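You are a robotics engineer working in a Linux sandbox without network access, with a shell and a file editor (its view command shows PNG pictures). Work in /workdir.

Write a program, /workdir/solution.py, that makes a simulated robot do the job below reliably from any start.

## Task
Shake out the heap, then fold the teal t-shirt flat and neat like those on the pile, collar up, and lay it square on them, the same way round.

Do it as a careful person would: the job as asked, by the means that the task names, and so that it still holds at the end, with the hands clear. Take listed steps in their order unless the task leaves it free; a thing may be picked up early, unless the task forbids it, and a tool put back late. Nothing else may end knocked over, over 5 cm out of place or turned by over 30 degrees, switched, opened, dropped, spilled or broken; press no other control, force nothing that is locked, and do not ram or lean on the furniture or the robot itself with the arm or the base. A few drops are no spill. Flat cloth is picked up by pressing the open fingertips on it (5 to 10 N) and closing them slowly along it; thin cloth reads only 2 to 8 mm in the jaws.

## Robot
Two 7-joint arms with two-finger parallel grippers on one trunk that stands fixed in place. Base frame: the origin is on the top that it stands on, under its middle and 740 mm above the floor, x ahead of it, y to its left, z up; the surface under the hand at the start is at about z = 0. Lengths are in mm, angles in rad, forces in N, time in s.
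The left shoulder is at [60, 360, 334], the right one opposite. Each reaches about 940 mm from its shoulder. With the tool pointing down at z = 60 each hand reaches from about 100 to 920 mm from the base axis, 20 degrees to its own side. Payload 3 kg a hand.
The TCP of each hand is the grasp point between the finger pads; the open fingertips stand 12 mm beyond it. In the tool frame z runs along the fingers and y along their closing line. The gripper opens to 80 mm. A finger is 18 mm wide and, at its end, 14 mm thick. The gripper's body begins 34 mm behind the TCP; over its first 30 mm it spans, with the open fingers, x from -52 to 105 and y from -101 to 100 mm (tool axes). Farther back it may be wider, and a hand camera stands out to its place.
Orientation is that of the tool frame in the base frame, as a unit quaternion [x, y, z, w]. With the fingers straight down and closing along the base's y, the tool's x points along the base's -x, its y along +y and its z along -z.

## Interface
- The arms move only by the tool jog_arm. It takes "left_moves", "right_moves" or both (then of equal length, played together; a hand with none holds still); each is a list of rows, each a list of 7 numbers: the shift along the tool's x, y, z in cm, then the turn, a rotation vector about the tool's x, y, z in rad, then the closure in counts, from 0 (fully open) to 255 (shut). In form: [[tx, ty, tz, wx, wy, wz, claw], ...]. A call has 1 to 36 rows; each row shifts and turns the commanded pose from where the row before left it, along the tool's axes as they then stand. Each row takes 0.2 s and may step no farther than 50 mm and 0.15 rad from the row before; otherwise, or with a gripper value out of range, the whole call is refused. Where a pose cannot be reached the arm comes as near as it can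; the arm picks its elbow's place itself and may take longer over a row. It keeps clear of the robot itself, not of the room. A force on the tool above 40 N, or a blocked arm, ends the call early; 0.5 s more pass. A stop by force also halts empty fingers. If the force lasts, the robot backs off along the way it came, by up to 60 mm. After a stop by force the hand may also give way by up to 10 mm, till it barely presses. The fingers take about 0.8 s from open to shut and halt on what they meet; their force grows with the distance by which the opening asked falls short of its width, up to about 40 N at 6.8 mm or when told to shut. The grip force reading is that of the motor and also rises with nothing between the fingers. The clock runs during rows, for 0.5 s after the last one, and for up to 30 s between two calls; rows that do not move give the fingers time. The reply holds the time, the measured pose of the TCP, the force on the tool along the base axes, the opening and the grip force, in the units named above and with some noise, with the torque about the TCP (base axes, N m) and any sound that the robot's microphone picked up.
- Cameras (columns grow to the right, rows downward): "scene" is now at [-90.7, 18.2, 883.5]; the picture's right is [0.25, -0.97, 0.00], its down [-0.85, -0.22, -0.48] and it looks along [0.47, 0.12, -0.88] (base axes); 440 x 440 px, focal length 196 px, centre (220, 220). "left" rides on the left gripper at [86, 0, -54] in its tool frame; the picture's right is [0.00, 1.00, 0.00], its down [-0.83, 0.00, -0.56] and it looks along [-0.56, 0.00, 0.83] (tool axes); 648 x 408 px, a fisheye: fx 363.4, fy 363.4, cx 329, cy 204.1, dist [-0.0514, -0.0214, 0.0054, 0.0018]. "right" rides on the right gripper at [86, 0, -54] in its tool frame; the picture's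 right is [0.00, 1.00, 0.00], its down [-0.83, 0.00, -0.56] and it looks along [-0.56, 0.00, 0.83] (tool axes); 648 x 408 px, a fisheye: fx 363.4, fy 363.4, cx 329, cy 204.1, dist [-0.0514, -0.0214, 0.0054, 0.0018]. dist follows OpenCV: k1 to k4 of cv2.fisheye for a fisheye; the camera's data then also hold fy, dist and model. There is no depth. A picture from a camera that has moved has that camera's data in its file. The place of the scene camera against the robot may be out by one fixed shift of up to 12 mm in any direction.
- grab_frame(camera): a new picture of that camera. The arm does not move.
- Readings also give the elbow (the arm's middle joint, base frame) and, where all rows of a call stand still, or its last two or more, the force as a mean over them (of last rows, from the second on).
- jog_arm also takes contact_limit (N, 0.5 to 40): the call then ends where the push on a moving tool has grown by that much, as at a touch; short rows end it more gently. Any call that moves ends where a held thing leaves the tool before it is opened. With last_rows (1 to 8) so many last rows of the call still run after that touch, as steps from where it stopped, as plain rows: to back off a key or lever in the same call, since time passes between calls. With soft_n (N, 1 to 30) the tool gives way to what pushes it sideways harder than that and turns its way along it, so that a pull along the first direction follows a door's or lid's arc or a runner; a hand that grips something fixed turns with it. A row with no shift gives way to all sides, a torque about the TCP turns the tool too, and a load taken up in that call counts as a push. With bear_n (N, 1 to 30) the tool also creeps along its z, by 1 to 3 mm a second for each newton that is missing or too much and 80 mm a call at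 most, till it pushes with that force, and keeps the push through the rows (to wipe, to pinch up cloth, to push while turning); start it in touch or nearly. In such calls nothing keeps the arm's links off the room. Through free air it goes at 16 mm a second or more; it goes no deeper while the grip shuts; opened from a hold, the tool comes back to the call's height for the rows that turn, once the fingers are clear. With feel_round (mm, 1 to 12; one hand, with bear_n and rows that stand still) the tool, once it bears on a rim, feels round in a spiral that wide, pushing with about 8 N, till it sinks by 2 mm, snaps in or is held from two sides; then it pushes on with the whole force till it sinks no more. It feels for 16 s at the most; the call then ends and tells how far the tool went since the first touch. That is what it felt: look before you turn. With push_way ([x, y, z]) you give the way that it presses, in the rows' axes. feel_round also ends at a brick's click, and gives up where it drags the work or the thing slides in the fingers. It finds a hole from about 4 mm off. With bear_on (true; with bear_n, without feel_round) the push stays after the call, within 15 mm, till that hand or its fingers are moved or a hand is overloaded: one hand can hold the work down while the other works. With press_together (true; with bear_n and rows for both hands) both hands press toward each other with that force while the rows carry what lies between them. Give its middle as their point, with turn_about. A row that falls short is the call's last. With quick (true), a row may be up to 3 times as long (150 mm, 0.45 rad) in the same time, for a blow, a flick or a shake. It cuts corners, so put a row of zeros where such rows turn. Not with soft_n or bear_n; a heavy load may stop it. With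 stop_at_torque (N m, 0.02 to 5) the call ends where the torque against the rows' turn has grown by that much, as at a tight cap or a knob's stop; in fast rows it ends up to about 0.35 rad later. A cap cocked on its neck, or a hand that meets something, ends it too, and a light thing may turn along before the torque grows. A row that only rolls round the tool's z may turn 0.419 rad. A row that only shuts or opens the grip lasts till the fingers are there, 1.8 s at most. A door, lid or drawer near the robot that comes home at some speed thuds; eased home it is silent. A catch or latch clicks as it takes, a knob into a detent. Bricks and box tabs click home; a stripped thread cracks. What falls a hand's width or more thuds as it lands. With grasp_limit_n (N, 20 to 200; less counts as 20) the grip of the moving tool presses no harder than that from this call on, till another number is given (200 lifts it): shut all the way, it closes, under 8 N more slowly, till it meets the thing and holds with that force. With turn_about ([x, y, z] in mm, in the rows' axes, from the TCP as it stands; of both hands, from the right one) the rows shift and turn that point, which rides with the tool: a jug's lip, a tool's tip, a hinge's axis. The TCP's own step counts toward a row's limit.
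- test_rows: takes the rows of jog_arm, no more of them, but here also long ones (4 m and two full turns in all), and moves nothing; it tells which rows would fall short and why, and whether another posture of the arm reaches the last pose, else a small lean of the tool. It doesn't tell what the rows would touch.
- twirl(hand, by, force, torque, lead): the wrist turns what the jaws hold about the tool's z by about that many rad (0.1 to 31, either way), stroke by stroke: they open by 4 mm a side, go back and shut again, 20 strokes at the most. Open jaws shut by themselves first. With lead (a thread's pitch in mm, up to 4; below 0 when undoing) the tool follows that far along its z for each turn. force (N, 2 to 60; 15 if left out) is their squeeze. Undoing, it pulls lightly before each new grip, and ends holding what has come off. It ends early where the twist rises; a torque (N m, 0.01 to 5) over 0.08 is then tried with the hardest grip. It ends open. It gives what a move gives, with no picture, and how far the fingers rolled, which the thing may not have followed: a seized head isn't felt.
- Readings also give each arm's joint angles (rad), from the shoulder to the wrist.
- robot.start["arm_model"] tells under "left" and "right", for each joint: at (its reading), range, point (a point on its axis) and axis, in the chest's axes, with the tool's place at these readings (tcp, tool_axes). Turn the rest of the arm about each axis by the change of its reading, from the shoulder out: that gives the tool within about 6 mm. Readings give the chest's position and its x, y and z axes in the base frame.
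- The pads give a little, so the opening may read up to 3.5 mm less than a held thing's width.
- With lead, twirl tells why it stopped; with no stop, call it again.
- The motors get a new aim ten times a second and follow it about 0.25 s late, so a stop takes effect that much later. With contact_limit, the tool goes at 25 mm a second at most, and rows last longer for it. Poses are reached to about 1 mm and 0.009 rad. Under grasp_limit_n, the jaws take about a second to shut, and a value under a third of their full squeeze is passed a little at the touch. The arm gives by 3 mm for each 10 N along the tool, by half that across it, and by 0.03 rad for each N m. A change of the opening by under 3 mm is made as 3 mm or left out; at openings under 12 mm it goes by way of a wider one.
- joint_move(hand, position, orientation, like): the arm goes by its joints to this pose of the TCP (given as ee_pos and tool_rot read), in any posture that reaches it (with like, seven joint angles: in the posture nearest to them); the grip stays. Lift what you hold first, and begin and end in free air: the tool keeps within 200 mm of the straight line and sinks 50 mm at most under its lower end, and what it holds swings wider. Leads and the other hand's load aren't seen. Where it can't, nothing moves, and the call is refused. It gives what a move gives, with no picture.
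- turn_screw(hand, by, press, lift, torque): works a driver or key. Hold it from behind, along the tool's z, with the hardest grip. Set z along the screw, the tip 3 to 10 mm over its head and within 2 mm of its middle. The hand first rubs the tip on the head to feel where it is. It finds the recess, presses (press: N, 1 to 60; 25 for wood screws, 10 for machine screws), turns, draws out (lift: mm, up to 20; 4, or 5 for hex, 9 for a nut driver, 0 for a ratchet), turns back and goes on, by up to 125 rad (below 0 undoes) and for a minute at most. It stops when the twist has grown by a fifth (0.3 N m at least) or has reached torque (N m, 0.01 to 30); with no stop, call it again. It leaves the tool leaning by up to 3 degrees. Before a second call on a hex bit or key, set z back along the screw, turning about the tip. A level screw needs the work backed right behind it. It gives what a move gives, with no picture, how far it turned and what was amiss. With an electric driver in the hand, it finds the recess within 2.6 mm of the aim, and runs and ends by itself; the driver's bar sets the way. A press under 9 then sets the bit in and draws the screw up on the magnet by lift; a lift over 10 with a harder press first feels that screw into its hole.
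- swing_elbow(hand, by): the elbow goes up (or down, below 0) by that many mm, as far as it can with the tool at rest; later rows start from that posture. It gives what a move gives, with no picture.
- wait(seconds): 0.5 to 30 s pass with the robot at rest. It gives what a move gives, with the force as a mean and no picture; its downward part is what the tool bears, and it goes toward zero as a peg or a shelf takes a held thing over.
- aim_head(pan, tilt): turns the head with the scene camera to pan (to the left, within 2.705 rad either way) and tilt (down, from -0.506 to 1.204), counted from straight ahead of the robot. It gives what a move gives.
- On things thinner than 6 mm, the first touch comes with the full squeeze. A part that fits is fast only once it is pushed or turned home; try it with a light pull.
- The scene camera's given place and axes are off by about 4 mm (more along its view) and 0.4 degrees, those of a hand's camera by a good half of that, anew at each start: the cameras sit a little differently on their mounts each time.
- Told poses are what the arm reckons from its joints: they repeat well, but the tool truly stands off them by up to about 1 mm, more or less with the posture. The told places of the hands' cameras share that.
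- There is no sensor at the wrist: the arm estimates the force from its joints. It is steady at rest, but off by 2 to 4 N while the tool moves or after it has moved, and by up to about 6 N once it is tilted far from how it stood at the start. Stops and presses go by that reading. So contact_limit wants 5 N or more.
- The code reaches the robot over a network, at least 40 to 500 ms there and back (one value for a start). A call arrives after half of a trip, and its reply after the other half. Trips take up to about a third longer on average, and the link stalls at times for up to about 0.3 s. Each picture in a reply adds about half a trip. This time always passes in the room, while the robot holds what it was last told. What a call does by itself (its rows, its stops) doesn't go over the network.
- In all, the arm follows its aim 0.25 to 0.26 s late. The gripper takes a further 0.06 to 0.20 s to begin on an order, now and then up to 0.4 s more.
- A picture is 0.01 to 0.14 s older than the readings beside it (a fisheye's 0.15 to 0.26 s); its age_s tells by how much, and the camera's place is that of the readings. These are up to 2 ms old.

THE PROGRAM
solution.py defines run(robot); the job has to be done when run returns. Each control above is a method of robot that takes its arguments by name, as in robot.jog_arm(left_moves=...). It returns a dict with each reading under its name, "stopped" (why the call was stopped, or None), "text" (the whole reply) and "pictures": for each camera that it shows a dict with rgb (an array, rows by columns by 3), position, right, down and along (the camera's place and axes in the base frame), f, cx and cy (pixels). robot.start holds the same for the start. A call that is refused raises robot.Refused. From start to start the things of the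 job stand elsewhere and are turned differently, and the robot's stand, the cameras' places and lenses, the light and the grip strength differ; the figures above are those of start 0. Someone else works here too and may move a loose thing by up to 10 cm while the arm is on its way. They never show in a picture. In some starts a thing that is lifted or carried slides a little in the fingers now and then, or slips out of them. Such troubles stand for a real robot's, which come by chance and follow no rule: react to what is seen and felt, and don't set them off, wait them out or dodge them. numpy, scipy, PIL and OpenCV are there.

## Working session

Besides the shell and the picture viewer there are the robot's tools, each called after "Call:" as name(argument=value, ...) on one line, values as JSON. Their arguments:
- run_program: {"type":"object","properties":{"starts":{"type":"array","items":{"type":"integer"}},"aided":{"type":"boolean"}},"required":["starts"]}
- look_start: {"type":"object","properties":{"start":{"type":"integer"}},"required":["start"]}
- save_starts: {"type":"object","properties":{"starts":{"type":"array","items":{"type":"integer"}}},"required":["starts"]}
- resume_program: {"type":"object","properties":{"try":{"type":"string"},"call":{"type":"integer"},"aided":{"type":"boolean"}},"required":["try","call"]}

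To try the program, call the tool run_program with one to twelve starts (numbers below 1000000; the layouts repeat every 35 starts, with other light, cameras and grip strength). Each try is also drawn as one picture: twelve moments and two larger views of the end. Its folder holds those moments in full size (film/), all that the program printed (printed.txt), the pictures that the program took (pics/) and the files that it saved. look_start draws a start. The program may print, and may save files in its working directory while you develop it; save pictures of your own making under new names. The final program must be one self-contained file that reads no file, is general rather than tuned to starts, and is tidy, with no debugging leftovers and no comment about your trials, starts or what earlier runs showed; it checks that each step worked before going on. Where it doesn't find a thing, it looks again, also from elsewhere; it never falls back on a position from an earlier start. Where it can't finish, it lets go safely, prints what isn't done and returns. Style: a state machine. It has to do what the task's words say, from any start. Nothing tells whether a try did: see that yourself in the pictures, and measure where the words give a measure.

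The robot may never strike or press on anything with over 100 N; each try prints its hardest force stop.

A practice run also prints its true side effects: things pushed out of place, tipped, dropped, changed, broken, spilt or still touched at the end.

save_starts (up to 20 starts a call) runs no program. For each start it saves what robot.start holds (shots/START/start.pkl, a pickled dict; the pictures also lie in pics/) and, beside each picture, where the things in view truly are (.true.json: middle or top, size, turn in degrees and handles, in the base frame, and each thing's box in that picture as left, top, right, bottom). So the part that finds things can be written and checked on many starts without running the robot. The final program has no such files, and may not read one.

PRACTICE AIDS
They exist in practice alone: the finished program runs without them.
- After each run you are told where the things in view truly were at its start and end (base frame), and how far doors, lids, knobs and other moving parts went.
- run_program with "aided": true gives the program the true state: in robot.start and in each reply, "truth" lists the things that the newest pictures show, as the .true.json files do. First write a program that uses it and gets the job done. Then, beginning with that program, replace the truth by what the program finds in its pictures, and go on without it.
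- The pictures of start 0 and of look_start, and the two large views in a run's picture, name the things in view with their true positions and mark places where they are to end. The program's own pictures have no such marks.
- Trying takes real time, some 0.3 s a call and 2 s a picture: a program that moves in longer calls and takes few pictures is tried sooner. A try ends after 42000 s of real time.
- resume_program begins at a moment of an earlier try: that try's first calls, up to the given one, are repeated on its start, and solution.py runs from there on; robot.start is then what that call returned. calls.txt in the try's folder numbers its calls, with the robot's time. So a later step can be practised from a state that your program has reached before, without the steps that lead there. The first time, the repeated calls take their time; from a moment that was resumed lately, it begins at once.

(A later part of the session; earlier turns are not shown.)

```bash
cd /workdir && ls && wc -l src/*.py && cat src/a_head.py && cat src/f_job.py
```

```text
dev
ov
pics
runs
shots
solution.py
src
start0
  117 src/a_head.py
  223 src/b_vision.py
  152 src/c_model.py
  219 src/d_arms.py
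  129 src/e_strokes.py
  757 src/f_job.py
 1597 total
"""Shake out the heaped t-shirt, fold it like those on the pile and lay it on them.

A state machine: each state makes one move with the cloth or looks at its result, and
names the next state. The straight way runs down the left; a check that fails leads right.

    survey
    pick_up, make_room, shake, take_far_tip, spread
    assess ................ regrip, or pick_up anew
    turn_over
    assess ................ brush_sleeve, or turn_over again
    fold_side (twice)
    check_sides ........... tuck, or assess
    fold_half
    check_packet .......... pick_up anew
    bring_pile, carry
    check_pile ............ take_off, and shake anew
    return_pile

A trouble in any state leads to recover, and too many of them to give_up.
Lengths are in mm, angles in rad, all in the base frame.
"""
import collections
import contextlib
import itertools
import re

import cv2
import numpy as np
from scipy.spatial.transform import Rotation

HANDS = ("left", "right")
SIDE = {"left": 1, "right": -1}
OTHER = {"left": "right", "right": "left"}

# The shirt, lying flat. Its own frame starts in the middle of the hem and points to the collar.
BODY_WIDTH = 314
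BODY_LENGTH = 432
COLLAR_WIDTH = 94
NECKLINE = (56, 62)  # depth and half width
ARMPIT = 250
CUFF = (325, 225)

# The pile and its board. The pile's frame starts in its middle and points from the collar to the fold.
PILE_SIZE = (222, 184)
PILE_TOP = 51
BOARD_SIZE = (300, 240)
BOARD_MIDDLE = (8, -4)

MOST_STEPS = 200
MOST_TROUBLES = 14


class Trouble(Exception):
    """A step did not go as planned."""


class FellShort(Trouble):
    """An arm could not follow its way."""


class Jolt(Trouble):
    """A move was stopped by what the hand felt."""


class OutOfReach(Trouble):
    """The arms have no good way to make a move."""


UNREADABLE = (ValueError, IndexError, cv2.error)  # raised where a picture lacks the part that is to be measured


# ---------------------------------------------------------------- plane geometry

def heading(angle):
    return np.stack([np.cos(angle), np.sin(angle)], -1)


def bearing(v):
    return np.arctan2(v[..., 1], v[..., 0])


def norm(v):
    return np.linalg.norm(v, axis=-1)


def unit(v):
    return v / np.maximum(norm(v), 1e-9)[..., None]


def wrap(angle, period=2 * np.pi):
    return (angle + period / 2) % period - period / 2


def to_world(frame, along, across):
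    """A frame is (x, y, angle); across counts to the left of its direction."""
    frame = np.asarray(frame, float)
    along, across = np.asarray(along)[..., None], np.asarray(across)[..., None]
    return frame[..., :2] + along * heading(frame[..., 2]) + across * heading(frame[..., 2] + np.pi / 2)


def to_frame(frame, points):
    offset = np.asarray(points, float) - frame[:2]
    return np.stack([offset @ heading(frame[2]), offset @ heading(frame[2] + np.pi / 2)], -1)


def beside(frame, size, points):
    """How far points lie outside a rectangle of this size round the frame's origin."""
    return (abs(to_frame(frame, points[..., :2])) - np.divide(size, 2)).max(-1)


def slid(frame, distance, slant=0.0):
    """The frame moved to its left, by one distance or by each of many, and by a share of that ahead."""
    return np.insert(to_world(frame, slant * abs(distance), distance), 2, frame[2], -1)


def board_under(pile):
    return np.r_[to_world(pile, *BOARD_MIDDLE), pile[2]]


# ---------------------------------------------------------------- the job
# Outlines of one half of the shirt: (along, across, how far that point has to lie inside the table's edge).

LINE_OUTLINE = [(10, 0, 20), (50, 90, 20), (180, 90, 0), (320, 60, 0)]
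SPREAD_OUTLINE = [(0, 0, 35), (0, 160, 35), (150, 160, 0), (300, 215, -20), (330, 100, -20), (330, 0, -20)]
FLAT_OUTLINE = [(0, 0, 10), (0, 160, 15), (125, 160, -10), (ARMPIT, 195, -15), (*CUFF, -10), (380, 160, -15),
                (BODY_LENGTH, 50, -15), (BODY_LENGTH, 0, -15)]
HOPELESS = -65


class Job:
    def __init__(self, robot):
        self.robot = robot
        self.arms = Arms(robot, self.above_pile)
        self.pile = None          # frame: its middle, pointing from the collar to the fold
        self.pile_print = None    # the middle of the print, in that frame
        self.home = None          # where the pile belongs, while its board is slid aside
        self.aside = None         # where the pile leaves room for folding
        self.hands = HANDS        # the hand on the side away from the pile comes first
        self.table = self.room = None
        self.places = None        # frames where the shirt can be folded, and their scores
        self.where = None         # about where the shirt is
        self.cloth = None         # the last look at it
        self.spread_at = None     # the frame at which it has just been spread
        self.frame = None         # its frame, once it lies flat
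        self.brushed = []         # the sides whose sleeve has been brushed out
        self.folded = []          # the sides that are folded in
        self.packet = None        # frame and width of the folded shirt
        self.tip_way = 0.0        # the way in which the tip pointed that one hand holds
        self.counts = collections.Counter()
        self.shunned = []         # pinches after which something went wrong
        self.last_check = self.survey
        self.missing, self.trouble = "the shirt is not folded", "none"

    # ------------------------------------------------------------ looking

    def above_pile(self, points):
        """How far points of a hand are clear of the table and the pile, counted double; an overlap counts more."""
        if self.pile is None:
            return 2 * points[..., 2]
        clear = np.maximum(beside(self.pile, PILE_SIZE, points), points[..., 2] - PILE_TOP + 4)
        return np.minimum(2 * clear, 5 * clear)

    def room_at(self, points):
        return self.table.sample(self.room, points)

    def photograph(self, centre, height):
        """A picture from above a place, by a hand that holds nothing."""
        arms, options = self.arms, []
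        free = [hand for hand in HANDS if not arms.holds(hand)]
        for hand, yaw, lower, aside, back in itertools.product(free, (0, 0.4, -0.4), (0, 60, 120), (0, 80, 160), (0, 100)):
            pose = np.array([centre[0] + 25 - back, centre[1] + aside * SIDE[hand], height - lower, yaw, 0.45 - back / height, 0])
            pose[:3] -= CAMERA_MOUNT @ tool_axes(pose)
            other = OTHER[hand]
            balls, slack = arm_shape(hand, pose, self.above_pile)
            others, _ = arm_shape(other, PARKED[other] if other in free else arms.pose[other], self.above_pile)
            cost = 10 * abs(yaw) + (lower + aside + 2 * back) / 8 + norm(pose[:3] - arms.pose[hand][:3]) / 200
            options.append((min(slack, clearance(balls, others), ENOUGH) - cost, hand, pose))
        _, hand, pose = max(options, key=lambda option: option[0])
        with contextlib.suppress(FellShort):
            arms.travel({h: pose if h == hand else PARKED[h] for h in free}, claw=0)
        if len(free) == 2:
            arms.straighten(free)
        return self.robot.grab_frame(camera=hand)["pictures"][hand]

    def overview(self):
        """The whole table in the scene camera, with the arms out of the way; after a trouble, also to both sides."""
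        self.arms.travel(PARKED, claw=0)
        cameras = []
        for pan in (0.0, 0.6, -0.6) if self.counts["in a row"] else (0.0,):
            self.robot.aim_head(pan=pan, tilt=0.95)
            cameras.append(self.robot.grab_frame(camera="scene")["pictures"]["scene"])
        return cameras

    def shirt_in(self, cameras, centre, reach, step=2.0):
        """The largest piece of teal that is not the pile, or None."""
        plan = Plan(cameras, centre, reach, 5.0, step)
        corners = box(self.pile, *np.add(PILE_SIZE, 24))
        hidden = [corners]
        for camera in cameras:
            eye = np.asarray(camera["position"])
            hidden.append(eye[:2] + (corners - eye[:2]) * (eye[2] - 5) / (eye[2] - PILE_TOP))
        pile = plan.inside(cv2.convexHull(np.vstack(hidden).astype(np.float32))[:, 0])
        blobs = plan.blobs(plan.teal & ~pile & (self.room_at(plan.points) > -150), 2500)
        return Cloth(plan, blobs[0]) if blobs else None

    def look(self, height=600, whole=True):
        """Look at the shirt; again from elsewhere if it is not, or not wholly, in the picture."""
        cameras, centre = [], self.where
        for _ in range(3):
            cameras.append(self.photograph(centre, height))
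            cloth = self.shirt_in(cameras, self.where, 430)
            if cloth is None:
                if not whole:
                    break
                afar = self.shirt_in(self.overview(), (400, 0), 800, 5.0)
                if afar is None:
                    break
                cameras, centre, self.where = [], afar.middle, afar.middle
                continue
            cut = cloth.mask & cloth.plan.grown(~cloth.plan.seen, 6)
            if not whole or not cut.any():
                break
            centre = (cloth.middle + cloth.plan.points[cut].mean(0)) / 2
        if cloth is None:
            raise Trouble("the shirt is not to be seen")
        self.cloth, self.where = cloth, (cloth.outline.min(0) + cloth.outline.max(0)) / 2
        return cloth

    def look_at_pile(self, near, top):
        """From above a place: the plan, the outline of the nearest pile and the middle of the print on it, or None."""
        plan = Plan([self.photograph(near, 450)], near, 300, top - 12, 1.5)
        blobs = [plan.hull(blob) for blob in plan.blobs(plan.teal, 12000)]
        blob = min(blobs, key=lambda blob: norm(plan.points[blob].mean(0) - near), default=None)
        if blob is None or plan.area(plan.print_on(blob)) < 1500:
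            return None
        return plan, plan.outline(blob), plan.points[plan.print_on(blob)].mean(0)

    def find_pile(self, near, top=PILE_TOP, leeway=15):
        """Measure the pile, if it is about there and of its size; tell whether it was."""
        for _ in range(2):
            sight = self.look_at_pile(near, top)
            if sight is None:
                return False
            _, outline, gears = sight
            near = outline.mean(0)
            frame, *size = fit_box(outline, bearing(gears - near))
            if abs(np.subtract(size, PILE_SIZE)).max() < leeway:
                self.pile, self.pile_print = frame, to_frame(frame, gears)
                return True
        return False

    # ------------------------------------------------------------ choosing places and hands

    def fit(self, frames, outline):
        """Above 0 for frames at which an outline lies well on the table and clear of the pile, else below."""
        outline = np.r_[outline, np.add(outline[1:], outline[:-1]) / 2]
        along, across, margin = np.r_[outline, outline * (1, -1, 1)].T
        points = to_world(frames[:, None], along, across)
        inner = to_world(frames[:, None], along, across / 3)
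        room = np.minimum(self.room_at(points) - margin, beside(self.pile, PILE_SIZE, np.array([points, inner])).min(0) - 35)
        return (np.interp(room.min(-1), (-1000, 0, 35), (-1000, 0, 12)) + 0.8 * np.minimum(room - 30, 0).mean(-1)
                - 0.03 * norm(points.mean(1) - (420, 0)))

    def slack(self, paths, **options):
        """How well the arms can make each candidate among strokes."""
        return best_hold(paths, self.above_pile, shunned=self.shunned, **options)[0]

    def choose(self, paths, bonus=0, least=-15, **options):
        """The best candidate among strokes, as its number and the poses of the hands that take part."""
        scores, poses = best_hold(paths, self.above_pile, shunned=self.shunned, **options)
        best = np.argmax(scores + bonus)
        if scores[best] < least:
            raise OutOfReach("the arms cannot reach")
        return best, {hand: way[best] for hand, way in poses.items() if not np.isnan(way[best]).any()}

    def prepare(self, paths, **options):
        """Choose the hands' poses for a stroke and go to its start; choose anew where the robot could not follow."""
        for leeway in (12, 16, 22, 30):
            _, stops = self.choose(paths, least=-40, **options)
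            self.arms.hover(stops)
            short = self.arms.rehearse(stops, leeway + 12 * self.counts["in a row"])
            if not short:
                return stops
            self.shunned.append({hand: stops[hand][1] for hand in short})
        raise OutOfReach("the arms cannot follow the way")

    def pile_wanted(self, packet=None, outline=None):
        """Where the pile has to be for both hands to lay the shirt on it: where it is, or more to its right."""
        shifts, slants = np.array([(0, 0), *itertools.product(range(40, 440, 20), (0, MOST_SLANT))]).T
        piles = slid(self.pile, -shifts, slants)
        paths = [path[:, 6:] for path in carry_strokes(piles, piles)] if packet is None else carry_strokes(packet, piles)
        scores = np.minimum(best_hold(paths, lambda points: 2 * points[..., 2], hands=HANDS)[0], 18)
        scores[0] -= 40 * self.counts["balks"]
        scores[1:] -= 6 + 8 * self.counts["pushes"] - np.minimum(self.room_at(piles[1:, :2]) - 100, 0)
        if packet is not None:
            struck = np.array([beside(board_under(pile), BOARD_SIZE, outline).min() < 8 for pile in piles[1:]])
            scores[1:][np.logical_or.accumulate(struck.reshape(-1, 2)).ravel()] = -np.inf
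        return piles[np.argmax(scores - 0.04 * shifts - 25 * slants)]

    def folding_slack(self, frames):
        """How well the arms reach every fold of a shirt that lies flat at these frames."""
        length, width = PACKET_SIZE
        fold = BODY_LENGTH - length
        pile = self.pile_wanted()
        carry = carry_strokes(np.c_[to_world(frames, fold, 0), frames[:, 2]], pile)
        packet = to_world(frames[:, None], np.linspace(fold, BODY_LENGTH, 5).repeat(2), np.tile((0.5, -0.5), 5) * width)
        scores = [np.minimum(2 * beside(board_under(pile), BOARD_SIZE, packet).min(-1) - 40, ENOUGH),
                  self.slack([path[:, :8] for path in carry], hands=HANDS),
                  self.slack(half_strokes(frames, [(10, 66), (10, -66)], fold)) + 8,
                  *(self.slack(side_strokes(frames, sign, (14, 146), (330, 205)), turns=side_turns(sign)) for sign in (1, -1))]
        return np.min(scores, 0) + 0.05 * (np.sum(scores, 0) - len(scores) * ENOUGH)

    def hem_slack(self, frames):
        """How well the arms can lay a shirt out by its hem at these frames."""
        stops = ((BODY_LENGTH + 20, 480), (230, 230), (14, 22))
        paths = [stroke(*[(to_world(frames, along, across), height, frames[:, 2]) for along, height in stops])
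< truncated lines 333-591 >
...s"]
        frame, misfit = cloth.find_hem()
        if misfit > 8:
            return self.regrip if self.spread_at is not None and self.counts["regrips"] < 2 else self.pick_up
        self.frame = frame
        collar = cloth.collar(self.frame)[:, 0].max()
        shoulders = cloth.end(self.frame, 1, (-130, -90, 90, 130)) - collar + (47, 27, 27, 47)
        short = max(BODY_LENGTH - 10 - collar, -shoulders.min(), 2.5 * misfit)
        sleeves = [abs(self.sleeve_tip(sign)[1]) for sign in (1, -1)]
        twisted = turnovers and max(sleeves) < BODY_WIDTH / 2 - 5  # the seams are not at the sides
        again = self.pick_up if twisted or turnovers > 4 + cloth.print_shows else self.turn_over
        if cloth.print_shows or short > 16 + turnovers:
            return again
        if self.folding_slack(self.frame[None]) < min(-15, self.places[1][0] - 20) - 4 * turnovers:
            return again
        self.spread_at = None
        if self.crumpled_sleeve():
            return self.brush_sleeve
        return again if min(sleeves) < BODY_WIDTH / 2 - 9 else self.fold_side

    def brush_sleeve(self):
        """Hold the shirt down with one hand and brush out a sleeve that lies folded back with the other."""
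        arms = self.arms
        self.brushed.append(self.crumpled_sleeve())
        try:
            stops = self.prepare(brush_strokes(self.frame[None], self.brushed[-1]), turns=[(0, 0.6, -0.6), [0]])
        except OutOfReach:
            return self.assess
        holder, brush = sorted(HANDS, key=lambda hand: norm(stops[hand][2] - stops[hand][1]))
        arms.touch_down({holder: stops[holder]}, claw_for(36))
        arms.move({holder: raised(arms.pose[holder], [-PRESS_DEPTH]), brush: stops[brush][1:2]}, claw_for(36), step=20.0, rest=1)
        arms.move({brush: stops[brush][2:3]}, step=14.0)
        arms.move(part(stops, 3))
        return self.assess

    def regrip(self):
        """The two grips were not both cuffs: find a cuff among the tips that hung down, and take it."""
        cloth = self.cloth
        along, across = to_frame(self.spread_at, cloth.outline).T
        self.spread_at = None
        self.counts["regrips"] += 1
        ends = [cloth.tip(sign * across + 0.7 * along) for sign in (1, -1)]
        notch, tips = cloth.notch(along < 260)
        if notch > 31:  # it hung from collar and hem, folded lengthwise; the sleeves hang shorter than the hem
            cuff = min(tips, key=lambda tip: min(norm(tip - end) for end, _ in ends))
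            self.take_tip(-norm(cloth.outline - cuff))
            return self.make_room
        if along.min() > 100:
            return self.pick_up
        cuff = cloth.tip(0.25 * abs(across) - along)  # it hung from a cuff and the hem, and the other cuff lowest
        other = max(ends, key=lambda end: norm(end[0] - cuff[0]))
        paths = [stroke(*(((tip - 18 * way)[None], height, bearing(way)) for height in (CLEAR, PRESS))) for tip, way in (cuff, other)]
        try:
            _, stops = self.choose(paths, least=-10, turns=[(0, 0.6, -0.6)] * 2)
        except OutOfReach:
            self.take_tip(-norm(cloth.outline - cuff[0]))
            return self.make_room
        self.arms.pinch(stops, 40)
        return self.spread

    def turn_over(self):
        """Hang the shirt from its hem and lay it out on its other face: chest down at a place for folding."""
        self.spread_at = None
        grips = [to_world(self.frame, *self.hem_corner(sign)) for sign in (1, -1)]
        chest_up = self.cloth.print_shows or not self.counts["turnovers"]
        frames, scores = self.places
        reachable = self.slack(turn_over_strokes(frames, grips, self.frame[2]), turns=hem_turns()) > -15
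        if chest_up and reachable.any():
            frames, scores = frames[reachable], scores[reachable]
        else:
            wanted = frames[0, 2] + (0 if chest_up else np.pi)

            def arms_for(frames):
                slack = self.slack(turn_over_strokes(frames, grips, self.frame[2]), turns=hem_turns())
                return np.minimum(slack, 25) - 25 * abs(wrap(frames[:, 2] - wanted))

            frames, scores = search(lambda frames: self.fit(frames, FLAT_OUTLINE), arms_for,
                                    self.frame[2] + np.radians(np.arange(80, 281, 10)))
            frames, scores = frames[:1], scores[:1]
        try:
            best, stops = self.choose(turn_over_strokes(frames, grips, self.frame[2]), 3 * scores, turns=hem_turns())
        except OutOfReach:
            return self.pick_up
        self.arms.pinch(stops, 30)
        self.counts["turnovers"] += 1
        self.brushed = []
        self.where = to_world(frames[best], BODY_LENGTH / 2, 0)
        self.lay(part(stops, 2), 4)
        return self.assess

    # ------------------------------------------------------------ states: folding

    def fold_side(self):
        """Fold one side of the body in, with its sleeve."""
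        frame = self.frame
        sign = -self.folded[0] if self.folded else 1 if to_frame(frame, self.pile[:2])[1] > 0 else -1
        along, out = self.sleeve_tip(sign) * (1, sign) - (0, 8)
        sleeve = (along, out) if out > BODY_WIDTH / 2 + 15 else (CUFF[0], self.edges(sign, CUFF[:1])[0] - 13)
        corner = 16, np.median(self.edges(sign, (40, 50, 60))) - 13
        wider = np.clip(-0.6 * np.median(self.too_wide(-sign)), -10, 10) if self.folded else 4
        self.flip(side_strokes(frame[None], sign, corner, sleeve, wider, 10), side_turns(sign), 36)
        self.folded.append(sign)
        return self.check_sides

    def check_sides(self):
        """See that the folded sides are straight and that no sleeve sticks out."""
        self.last_check = self.check_sides
        cloth = self.look()
        if np.ptp(to_frame(self.frame, cloth.outline)[:, 0]) < PACKET_SIZE[0] + 25:
            return self.check_packet
        sides = {-self.folded[0]: OPEN_SIDE} if len(self.folded) == 1 else dict.fromkeys((1, -1), FOLDED_SIDE)
        self.frame = cloth.squared(self.frame, sides)
        errors = [self.too_wide(sign) for sign in self.folded]
        if np.percentile(np.abs([*errors, sum(errors)]), 75, axis=1).max() > 20:
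            return self.assess
        if cloth.collar(self.frame)[:, 0].max() < BODY_LENGTH - 45:
            return self.assess
        if self.stray() is not None:
            return self.tuck if self.counts["tucks"] < 4 else self.assess
        return self.fold_half if len(self.folded) == 2 else self.fold_side

    def stray(self):
        """The point of a sleeve that sticks out past a folded side, or None."""
        along = np.arange(200, 370, 4)
        for sign in self.folded:
            edges = self.edges(sign, along)
            if edges.max() > np.median(self.edges(sign, np.arange(120, 230, 10))) + 17:
                return along[edges > edges.max() - 3].mean(), sign * edges.max()
        return None

    def tuck(self):
        """Turn a stray sleeve in."""
        self.counts["tucks"] += 1
        along, across = self.stray()
        path = flip_stroke(self.frame[None], (along, across - 7 * np.sign(across)), (along, 25 * np.sign(across)), 0, 48, 8)
        path[:, 1, 2] += 4
        self.flip([path], [(0, 0.4, -0.4)], 30)
        return self.check_sides

    def fold_half(self):
        """Fold the hem up to the shoulders."""
        cloth, frame = self.cloth, self.frame
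        crease = cloth.collar(frame)[:, 0].max() - PACKET_SIZE[0]
        corners = [sign * (np.median(self.edges(sign, (25, 35, 45))) - 16) for sign in (1, -1)]
        paths = half_strokes(frame[None], [(cloth.end(frame, -1, [across])[0] + 10, across) for across in corners], crease, 14)
        for path in paths:
            path[:, 1, 2] += 3
        self.flip(paths, [(0, 0.4, -0.4)] * 2, 42, thickness=2.8)
        self.where = to_world(frame, crease + PACKET_SIZE[0] / 2, 0)
        return self.check_packet

    def check_packet(self):
        """Measure the pile anew, and see that the folded shirt is of its size."""
        self.last_check = self.check_packet
        if not self.find_pile(self.pile[:2]):
            raise Trouble("the pile is not to be seen")
        cloth = self.look(450)
        frame, *size = fit_box(cloth.outline, self.frame[2])
        if abs(np.subtract(size, PILE_SIZE)).max() > 25:
            return self.pick_up
        self.frame = frame
        fold = np.median(cloth.end(frame, -1, np.arange(-70, 71, 10)))
        left, right = (np.median(self.edges(sign, fold + np.arange(20, 50, 5))) for sign in (1, -1))
        self.packet = np.r_[to_world(frame, fold, (left - right) / 2), frame[2]], left + right
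        self.missing = "the folded shirt is not on the pile"
        return self.bring_pile

    # ------------------------------------------------------------ states: onto the pile

    def bring_pile(self):
        """Slide the pile's board nearer, unless both hands reach over it."""
        goal = self.pile_wanted(self.packet[0], self.cloth.outline)
        if np.allclose(goal, self.pile):
            return self.carry
        self.counts["pushes"] += 1
        self.counts["balks"], self.shunned = 0, []
        self.slide_board(goal)
        return self.check_packet

    def carry(self):
        """Lift the folded shirt by the corners of its fold and lay it on the pile, chest up."""
        frame, width = self.packet
        self.counts["balks"] += 1
        stops = self.prepare(carry_strokes(frame[None], self.pile[None], width), hands=HANDS)
        self.counts["balks"] = self.counts["pushes"] = self.counts["gropes"] = 0
        self.arms.pinch(stops, 60, thickness=4.5)
        self.last_check = self.check_pile
        self.lay(part(stops, 2), 5, 30.0)
        self.counts["carries"] += 1
        return self.check_pile

    def fault_on_pile(self):
        """What is wrong with the shirt on the pile, or None."""
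        prints, necks = [], []
        for sign in (1, -1):  # what droops over a side shows only from straight above that side
            sight = self.look_at_pile(to_world(self.pile, -70, sign * PILE_SIZE[1] / 2), PILE_TOP + 24)
            if sight is None:
                return "the shirt does not lie chest up on the pile"
            outline, gears = (to_frame(self.pile, points) for points in sight[1:])
            if abs(outline[:, 0]).max() > PILE_SIZE[0] / 2 + 21 or (sign * outline[:, 1]).max() > PILE_SIZE[1] / 2 + 17:
                return "the shirt sticks out over the pile's edge"
            prints.append(gears)
            necks.append(abs(sight[0].neck(self.pile)[1]))
        if abs(np.mean(prints, 0) - self.pile_print).max() > 22 or min(necks) > 24:
            return "the shirt does not lie square on the pile"
        return None

    def check_pile(self):
        """See that the shirt has left the table and lies square on the pile, with nothing sticking out."""
        self.last_check = self.check_pile
        astray = self.shirt_in(self.overview(), (400, 0), 800, 5.0)
        if astray is not None and astray.area > 12000:
            self.where, self.missing = astray.middle, "the shirt is not folded"
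            return self.pick_up
        self.missing = self.fault_on_pile()
        if self.missing and self.counts["carries"] < 3:
            return self.take_off
        return self.return_pile

    def take_off(self):
        """Take the shirt off the pile to begin anew, feeling for it at one place after another."""
        spots = ((88, -62), (30, 0), (-60, -65), (-60, 65), (88, 62))
        grip = to_world(self.pile[None], *spots[self.counts["gropes"] % len(spots)])
        self.counts["gropes"] += 1
        path = stroke((grip, PILE_TOP + CLEAR, self.pile[2]), (grip, PILE_TOP + 36, self.pile[2]))
        hand = max(self.hands, key=lambda hand: min(self.slack([path], hands=[hand])[0], 0))
        self.arms.pinch(self.prepare([path], hands=[hand]), 40)
        self.where, self.tip_way, self.missing = self.pile[:2], self.pile[2] + np.pi, "the shirt is not folded"
        return self.make_room

    def return_pile(self):
        """Slide the board back to where it was, and take the hands away."""
        self.last_check = self.return_pile
        if self.home is not None and (abs(to_frame(self.pile, self.home[:2])) > (35, 20)).any():
            self.slide_board(self.home)
            self.find_pile(self.pile[:2], PILE_TOP + 24, 30)
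            return self.return_pile
        self.home = None
        self.arms.travel(PARKED, claw=0)
        return None

    # ------------------------------------------------------------ states: when something goes wrong

    def set_down(self):
        """Open the hands and lift them clear; a shirt that hangs from them is first lowered onto the free table."""
        arms, holder = self.arms, self.hanger()
        if holder:
            with contextlib.suppress(Trouble):
                arms.release([OTHER[holder]])
                self.where = to_world(self.places[0][0], BODY_LENGTH / 2, 0)
                self.hold_high(holder, self.where)
                arms.move({holder: raised(arms.pose[holder], [100 - arms.pose[holder][2]])})
        arms.release(HANDS)

    def recover(self):
        """Keep one hand's hold if the shirt hangs from it; else open the hands, lift them clear and look again."""
        arms, holder = self.arms, self.hanger()
        self.counts.update(["troubles", "in a row"])
        stuck = self.counts["in a row"] % 3 == 0
        self.shunned.append(arms.last_pinch)
        arms.last_pinch = {}
        if holder and not stuck:
            arms.release([OTHER[holder]])
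            self.tip_way = arms.pose[holder][3] + np.pi / 2
            return self.make_room
        self.set_down()
        for hand in HANDS:
            arms.go_upright(hand, PARKED[hand])
        if stuck and self.last_check == self.survey:
            return self.give_up
        if stuck and self.last_check in (self.assess, self.check_sides, self.check_packet):
            return self.pick_up
        return self.last_check

    def give_up(self):
        self.last_check = self.give_up
        self.set_down()
        return self.return_pile

    def work(self, state, most_steps, most_troubles):
        """Run the states from this one on; tell whether they came to their end."""
        self.counts["troubles"] = 0
        for _ in range(most_steps):
            try:
                state = state()
            except (Trouble, self.robot.Refused, *UNREADABLE) as trouble:
                state, self.trouble = self.recover, str(trouble)
            if state is None or self.counts["troubles"] > most_troubles:
                break
        return state is None


def run(robot):
    job = Job(robot)
    if not job.work(job.survey, MOST_STEPS, MOST_TROUBLES):
        job.work(job.give_up, 8, 2)
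    if job.missing:
        print(f"Not done: {job.missing}. Last trouble: {job.trouble}.")
    if job.home is not None:
        print("Not done: the pile's board is not back in its place.")
```

```bash
cd /workdir && sed -n 205,470p src/f_job.py
```

```text
        def room_for(frames):
            return self.fit(frames, FLAT_OUTLINE) - 2 * abs(frames[:, 2] - self.pile[2])

        def arms_for(frames):
            slack = np.minimum(self.hem_slack(frames), self.folding_slack(frames))
            return np.minimum(slack, 5 + slack / 2)

        frames, exact = search(room_for, arms_for, self.pile[2] + np.radians(np.arange(-90, 91, 10)))
        frames, exact = frames[:400:2], exact[:400:2]
        landed = [np.c_[to_world(frames, *off), frames[:, 2]] for off in itertools.product((-22, 2), (-14, 14))]
        scores = np.mean([exact, *(room_for(frames) + arms_for(off) for off in landed)], 0)
        good = np.argsort(-scores)[:np.sum(scores > scores.max() - 15)]
        self.places = frames[good], scores[good]
        return exact[0]

    def room_wanted(self):
        """Where the pile leaves room for folding: where it is or, on a tight table, slid aside."""
        pile = aside = self.pile
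        for farther in slid(pile, np.arange(40, 210, 10)):
            if self.room_at(box(farther, *PILE_SIZE)).min() < -15 or board_push(farther, pile, HANDS)[0] < 5:
                break
            aside = farther
        here = there = self.find_places()
        if here < -8 and aside is not pile:
            self.pile = aside
            there = self.find_places()
            self.pile = pile
        if max(here, there) < HOPELESS:
            raise OutOfReach("the table has no room for folding that the arms can reach")
        return aside if there > here + 8 else pile

    def hem_corner(self, sign):
        """Where to pinch the hem's corner on one side, in the shirt's frame."""
        local = to_frame(self.frame, self.cloth.outline)
        local = local[local[:, 0] < 120]
        return local[np.argmax(sign * local[:, 1] - local[:, 0])] + (4, -14 * sign)

    def sleeve_tip(self, sign):
        """The middle of the outermost piece of outline of one sleeve, in the shirt's frame."""
        local = to_frame(self.frame, self.cloth.outline)
        local = local[local[:, 0] > ARMPIT - 40]
        return local[sign * local[:, 1] > (sign * local[:, 1]).max() - 22].mean(0)

    def crumpled_sleeve(self):
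        """The side of a sleeve that is still to be brushed out, or 0."""
        short = [sign for sign in (1, -1) if abs(self.sleeve_tip(sign)[1]) < CUFF[1] - 26 and sign not in self.brushed]
        return short[0] if short else 0

    def edges(self, sign, along):
        return self.cloth.side(self.frame, sign, along)

    def too_wide(self, sign):
        """By how much a folded side lies too far out, at places along the part that will be on top."""
        along = np.arange(170, 370, 10)
        return self.edges(sign, along) - np.polyval(FOLDED_SIDE, along)

    # ------------------------------------------------------------ moves that several states share

    def holder(self):
        """The hand that holds the shirt."""
        for hand in self.hands:
            if self.arms.holds(hand):
                return hand
        raise Trouble("the shirt has slipped from the hand")

    def hanger(self):
        """A hand from which the shirt hangs, or None."""
        return next((hand for hand in self.hands if self.arms.holds(hand) and self.arms.pose[hand][2] > CLEAR + 10), None)

    def take_tip(self, reach):
        """Pinch the shirt with one hand where reach is greatest along its outline, or at the next best tip."""
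        cloth = self.cloth
        reach = reach + np.minimum(self.room_at(cloth.outline), 0) + 4 * np.minimum(beside(self.pile, PILE_SIZE, cloth.outline) - 60, 0)
        for least in (0, 0, 0, -20, -20, -20):
            tip, way = cloth.tip(reach)
            grip = (tip - 22 * way)[None]
            path = stroke((grip, 170, bearing(way)), (grip, PRESS, bearing(way)), (grip, 330, bearing(way)))
            for hand in self.hands if self.room_at(grip) > 10 else ():
                with contextlib.suppress(OutOfReach):
                    self.arms.pinch(self.choose([path], least=least, turns=[(0, 0.5, -0.5)], hands=[hand])[1], 40)
                    self.tip_way = bearing(way)
                    return
            reach[norm(cloth.outline - tip) < 70] = -np.inf
        raise OutOfReach("no tip of the shirt is in reach")

    def lay(self, stops, hanging, step=46.0):
        """Lift the cloth by the first way points until it hangs still, lay it out and let go."""
        self.arms.move(part(stops, 0, hanging), step=step, rest=3)
        self.arms.check_hold(stops)
        self.put_down(part(stops, hanging), step)

    def flip(self, paths, turns, opening, thickness=LEAST_GRIP):
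        """Pinch the cloth, carry it over and leave it there."""
        stops = self.prepare(paths, turns=turns)
        self.arms.pinch(stops, opening, thickness)
        self.put_down(part(stops, 2), 32.0)

    def put_down(self, stops, step):
        """Take the cloth through these way points but the last two, by which the hands leave it."""
        self.arms.move(part(stops, 0, -2), step=step)
        self.arms.check_hold(stops)
        self.arms.let_go(part(stops, -2))
        self.counts["in a row"] = 0

    def slide_board(self, goal):
        """Push the board with a free hand until the pile is at this frame."""
        arms = self.arms
        free = [hand for hand in HANDS if not arms.holds(hand)]
        score, hand, poses = board_push(self.pile, goal, free)
        if score < -40:
            raise OutOfReach("the pile's board is out of reach")
        arms.travel({h: poses[0] if h == hand else PARKED[h] for h in free}, claw=0)
        arms.move({hand: poses[1:2]}, step=30.0)
        arms.move({hand: poses[2:3]}, step=6.0)
        if self.home is None:
            self.home = self.pile
        arms.move({hand: poses[3:4]}, step=12.0, rest=1)
        self.pile = goal
        arms.move({hand: poses[4:]}, step=25.0)

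    def hold_high(self, hand, place):
        """Let the shirt hang free from one hand, as near above a place as the arm likes."""
        self.arms.travel({OTHER[hand]: PARKED[OTHER[hand]]}, claw=0)
        held = self.arms.pose[hand]
        places = place + np.array(list(itertools.product((0, 60, -60), repeat=2)))
        closing = held[3] + np.pi / 2 + bearing(places - SHOULDER[hand][:2]) - bearing(held[:2] - SHOULDER[hand][:2])
        path = stroke(*((held[:2], height, held[3] + np.pi / 2) for height in (max(held[2], 250), 520)), (places, 560, closing))
        self.arms.move(self.choose([path], -0.1 * norm(places - place), -60, hands=[hand], held=self.arms.pose)[1])
        self.arms.check_hold([hand])

    # ------------------------------------------------------------ states: shaking out

    def survey(self):
        """Find the pile, the heap and the free part of the table."""
        self.table = plan = Plan(self.overview(), (400, 0), 800, 0.0, 5.0)
        blobs = [blob for blob in plan.blobs(plan.teal, 8000) if 100 < plan.points[blob].mean(0)[0] < 800][:2]
        blobs.sort(key=lambda blob: -plan.area(plan.print_on(plan.hull(blob))))
        for pile, heap in itertools.permutations(blobs, 2):
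            if self.find_pile(plan.points[pile].mean(0)):
                self.where = plan.points[heap].mean(0)
                self.room = find_room(plan, heap, beside(board_under(self.pile), BOARD_SIZE, plan.points) < 20)
                self.aside = self.room_wanted()
                self.hands = sorted(HANDS, key=lambda hand: SIDE[hand] * self.pile[1])
                return self.pick_up
        raise Trouble("the heap and the pile are not both to be seen")

    def pick_up(self):
        """Pinch the tip that sticks out farthest."""
        self.last_check = self.pick_up
        cloth = self.look()
        self.take_tip(norm(cloth.outline - cloth.middle))
        return self.make_room

    def make_room(self):
        """If the pile is in the way, hold the shirt up with one hand and slide the board aside with the other."""
        arms = self.arms
        if abs(to_frame(self.pile, self.aside[:2])[1]) > 25:
            hand = self.holder()
            yaw = arms.pose[hand][3]
            self.hold_high(hand, to_world(self.pile, 0, -460))
            self.tip_way += arms.pose[hand][3] - yaw
            goal, self.aside = self.aside, self.pile
            self.slide_board(goal)
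            self.find_pile(self.pile[:2])
            self.aside = self.pile
        self.find_places()
        return self.shake

    def shake(self):
        """Shake the shirt out from one hand and draw it along the table, so that its far tip shows."""
        arms = self.arms
        self.counts["regrips"] = 0
        hand = self.holder()
        held = arms.pose[hand]
        out = held[:2] - SHOULDER[hand][:2]
        start = held[:2] + max(330 - norm(out), 0) * unit(out)
        closing = self.tip_way + wrap(held[3] + np.pi / 2 - self.tip_way, np.pi)

        def draw(frames):
            along = closing + wrap(frames[:, 2] + np.pi - closing)
            return stroke((start, max(held[2], 250), closing), (frames[:, :2], 610, along), (frames[:, :2], 480, along),
                          (to_world(frames, 200, 0), 305, along), (to_world(frames, 400, 0), 130, along))

        def arms_for(frames):
            line = draw(frames)
            tip = stroke(*[(to_world(frames, 60, across), PRESS, frames[:, 2]) for across in (0, -80, 0, 80, 0)])
            drawn = self.slack([line], hands=[hand], held=arms.pose)
            met = self.slack([line[:, [-1] * 5], tip], turns=[[0], (0, 0.6, -0.6)], hands=[hand, OTHER[hand]])
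            return np.minimum(drawn, met) - 8 * abs(wrap(frames[:, 2] - SIDE[hand] * np.pi / 2))

        self.last_check = self.pick_up
        frames, _ = search(lambda frames: self.fit(frames, LINE_OUTLINE), arms_for,
                           SIDE[hand] * np.pi / 2 + np.radians(np.arange(-60, 61, 15)))
        way = self.choose([draw(frames[:1])], least=-35, hands=[hand], held=arms.pose)[1][hand]
        arms.travel({OTHER[hand]: PARKED[OTHER[hand]]}, claw=0)
        arms.move({hand: way[:2]})
        arms.jerk([hand], 70)
        arms.check_hold([hand])
        arms.move({hand: way[2:]})
        self.where = to_world(frames[0], 100, 0)
        return self.take_far_tip

    def take_far_tip(self):
        """Pinch the tip farthest from the holding hand, on its slimmer side: a sleeve rather than the hem."""
        arms = self.arms
        holder = self.holder()
        hand, held = OTHER[holder], arms.pose[holder]
        cloth = self.look(430, whole=False)
        line = np.r_[held[:2], bearing(cloth.middle - held[:2])]
        along, across = to_frame(line, cloth.outline).T
        line[:2], _ = cloth.tip(along - 0.3 * abs(across))
        sign = min((1, -1), key=lambda sign: cloth.side(line, sign, (-60, -75, -90)).sum())
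        grip = to_world(line, -20, sign * np.clip(cloth.side(line, sign, [-20]) - 12, 0, 25))
        path = stroke((grip, CLEAR, line[2]), (grip, PRESS + 2, line[2]))
        kept = stroke(*[(held[None, :2], held[2], held[3] + np.pi / 2)] * 2)
        _, stops = self.choose([kept, path], turns=[[0], (0, 0.6, -0.6)], hands=[holder, hand])
        arms.pinch({hand: stops[hand]}, 40)
        if norm(line[:2] - held[:2]) > 320:
            return self.spread
        arms.release([holder])  # the shirt hung short, so this hand had it somewhere in the middle
        self.tip_way = line[2]
        return self.shake

    def spread(self):
        """Stretch the shirt between both hands, shake it so that it unrolls, and lay it down."""
        arms = self.arms
        grips = [arms.pose[hand][:2] for hand in HANDS]
        closing = [arms.pose[hand][3] + np.pi / 2 for hand in HANDS]
        wanted = self.places[0][0, 2] + np.pi
        span = min(1.2 * norm(arms.pose["left"][:3] - arms.pose["right"][:3]), CUFF_SPAN) / 2

        def strokes(frames):
            return [path[:, 2:] for path in lay_strokes(frames, grips, closing, 380, (-27, 320, span), (310, 35, span - 5))]

        def arms_for(frames):
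            corners = [stroke(*[(to_world(frames, 14, across), PRESS, frames[:, 2])] * 2) for across in (-146, 146)]
            return np.minimum(self.slack(strokes(frames), hands=HANDS, held=arms.pose),
                              self.slack(corners, turns=hem_turns(), hands=HANDS)) - 15 * abs(wrap(frames[:, 2] - wanted))

        frames, _ = search(lambda frames: self.fit(frames, SPREAD_OUTLINE), arms_for, wanted + np.radians(np.arange(-60, 61, 10)))
        self.last_check, self.where, self.counts["turnovers"] = self.assess, to_world(frames[0], 170, 0), 0
        _, stops = self.choose(strokes(frames[:1]), least=-50, hands=HANDS, held=arms.pose)
        arms.move(part(stops, 0, 4))
        arms.pull_taut(10)
        arms.move(part(stops, 3, 4))
        arms.jerk(HANDS, 110)
        self.lay(part(stops, 3), 1)
        self.spread_at = frames[0]
        return self.assess

    def assess(self):
        """See how far the shirt lies open, and go on from there."""
        self.last_check, self.folded, self.counts["tucks"] = self.assess, [], 0
        cloth, turnovers = self.look(), self.counts["turnovers"]
        frame, misfit = cloth.find_hem()
        if misfit > 8:
            return self.regrip if self.spread_at is not None and self.counts["regrips"] < 2 else self.pick_up
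        self.frame = frame
        collar = cloth.collar(self.frame)[:, 0].max()
        shoulders = cloth.end(self.frame, 1, (-130, -90, 90, 130)) - collar + (47, 27, 27, 47)
        short = max(BODY_LENGTH - 10 - collar, -shoulders.min(), 2.5 * misfit)
        sleeves = [abs(self.sleeve_tip(sign)[1]) for sign in (1, -1)]
        twisted = turnovers and max(sleeves) < BODY_WIDTH / 2 - 5  # the seams are not at the sides
        again = self.pick_up if twisted or turnovers > 4 + cloth.print_shows else self.turn_over
        if cloth.print_shows or short > 16 + turnovers:
            return again
```

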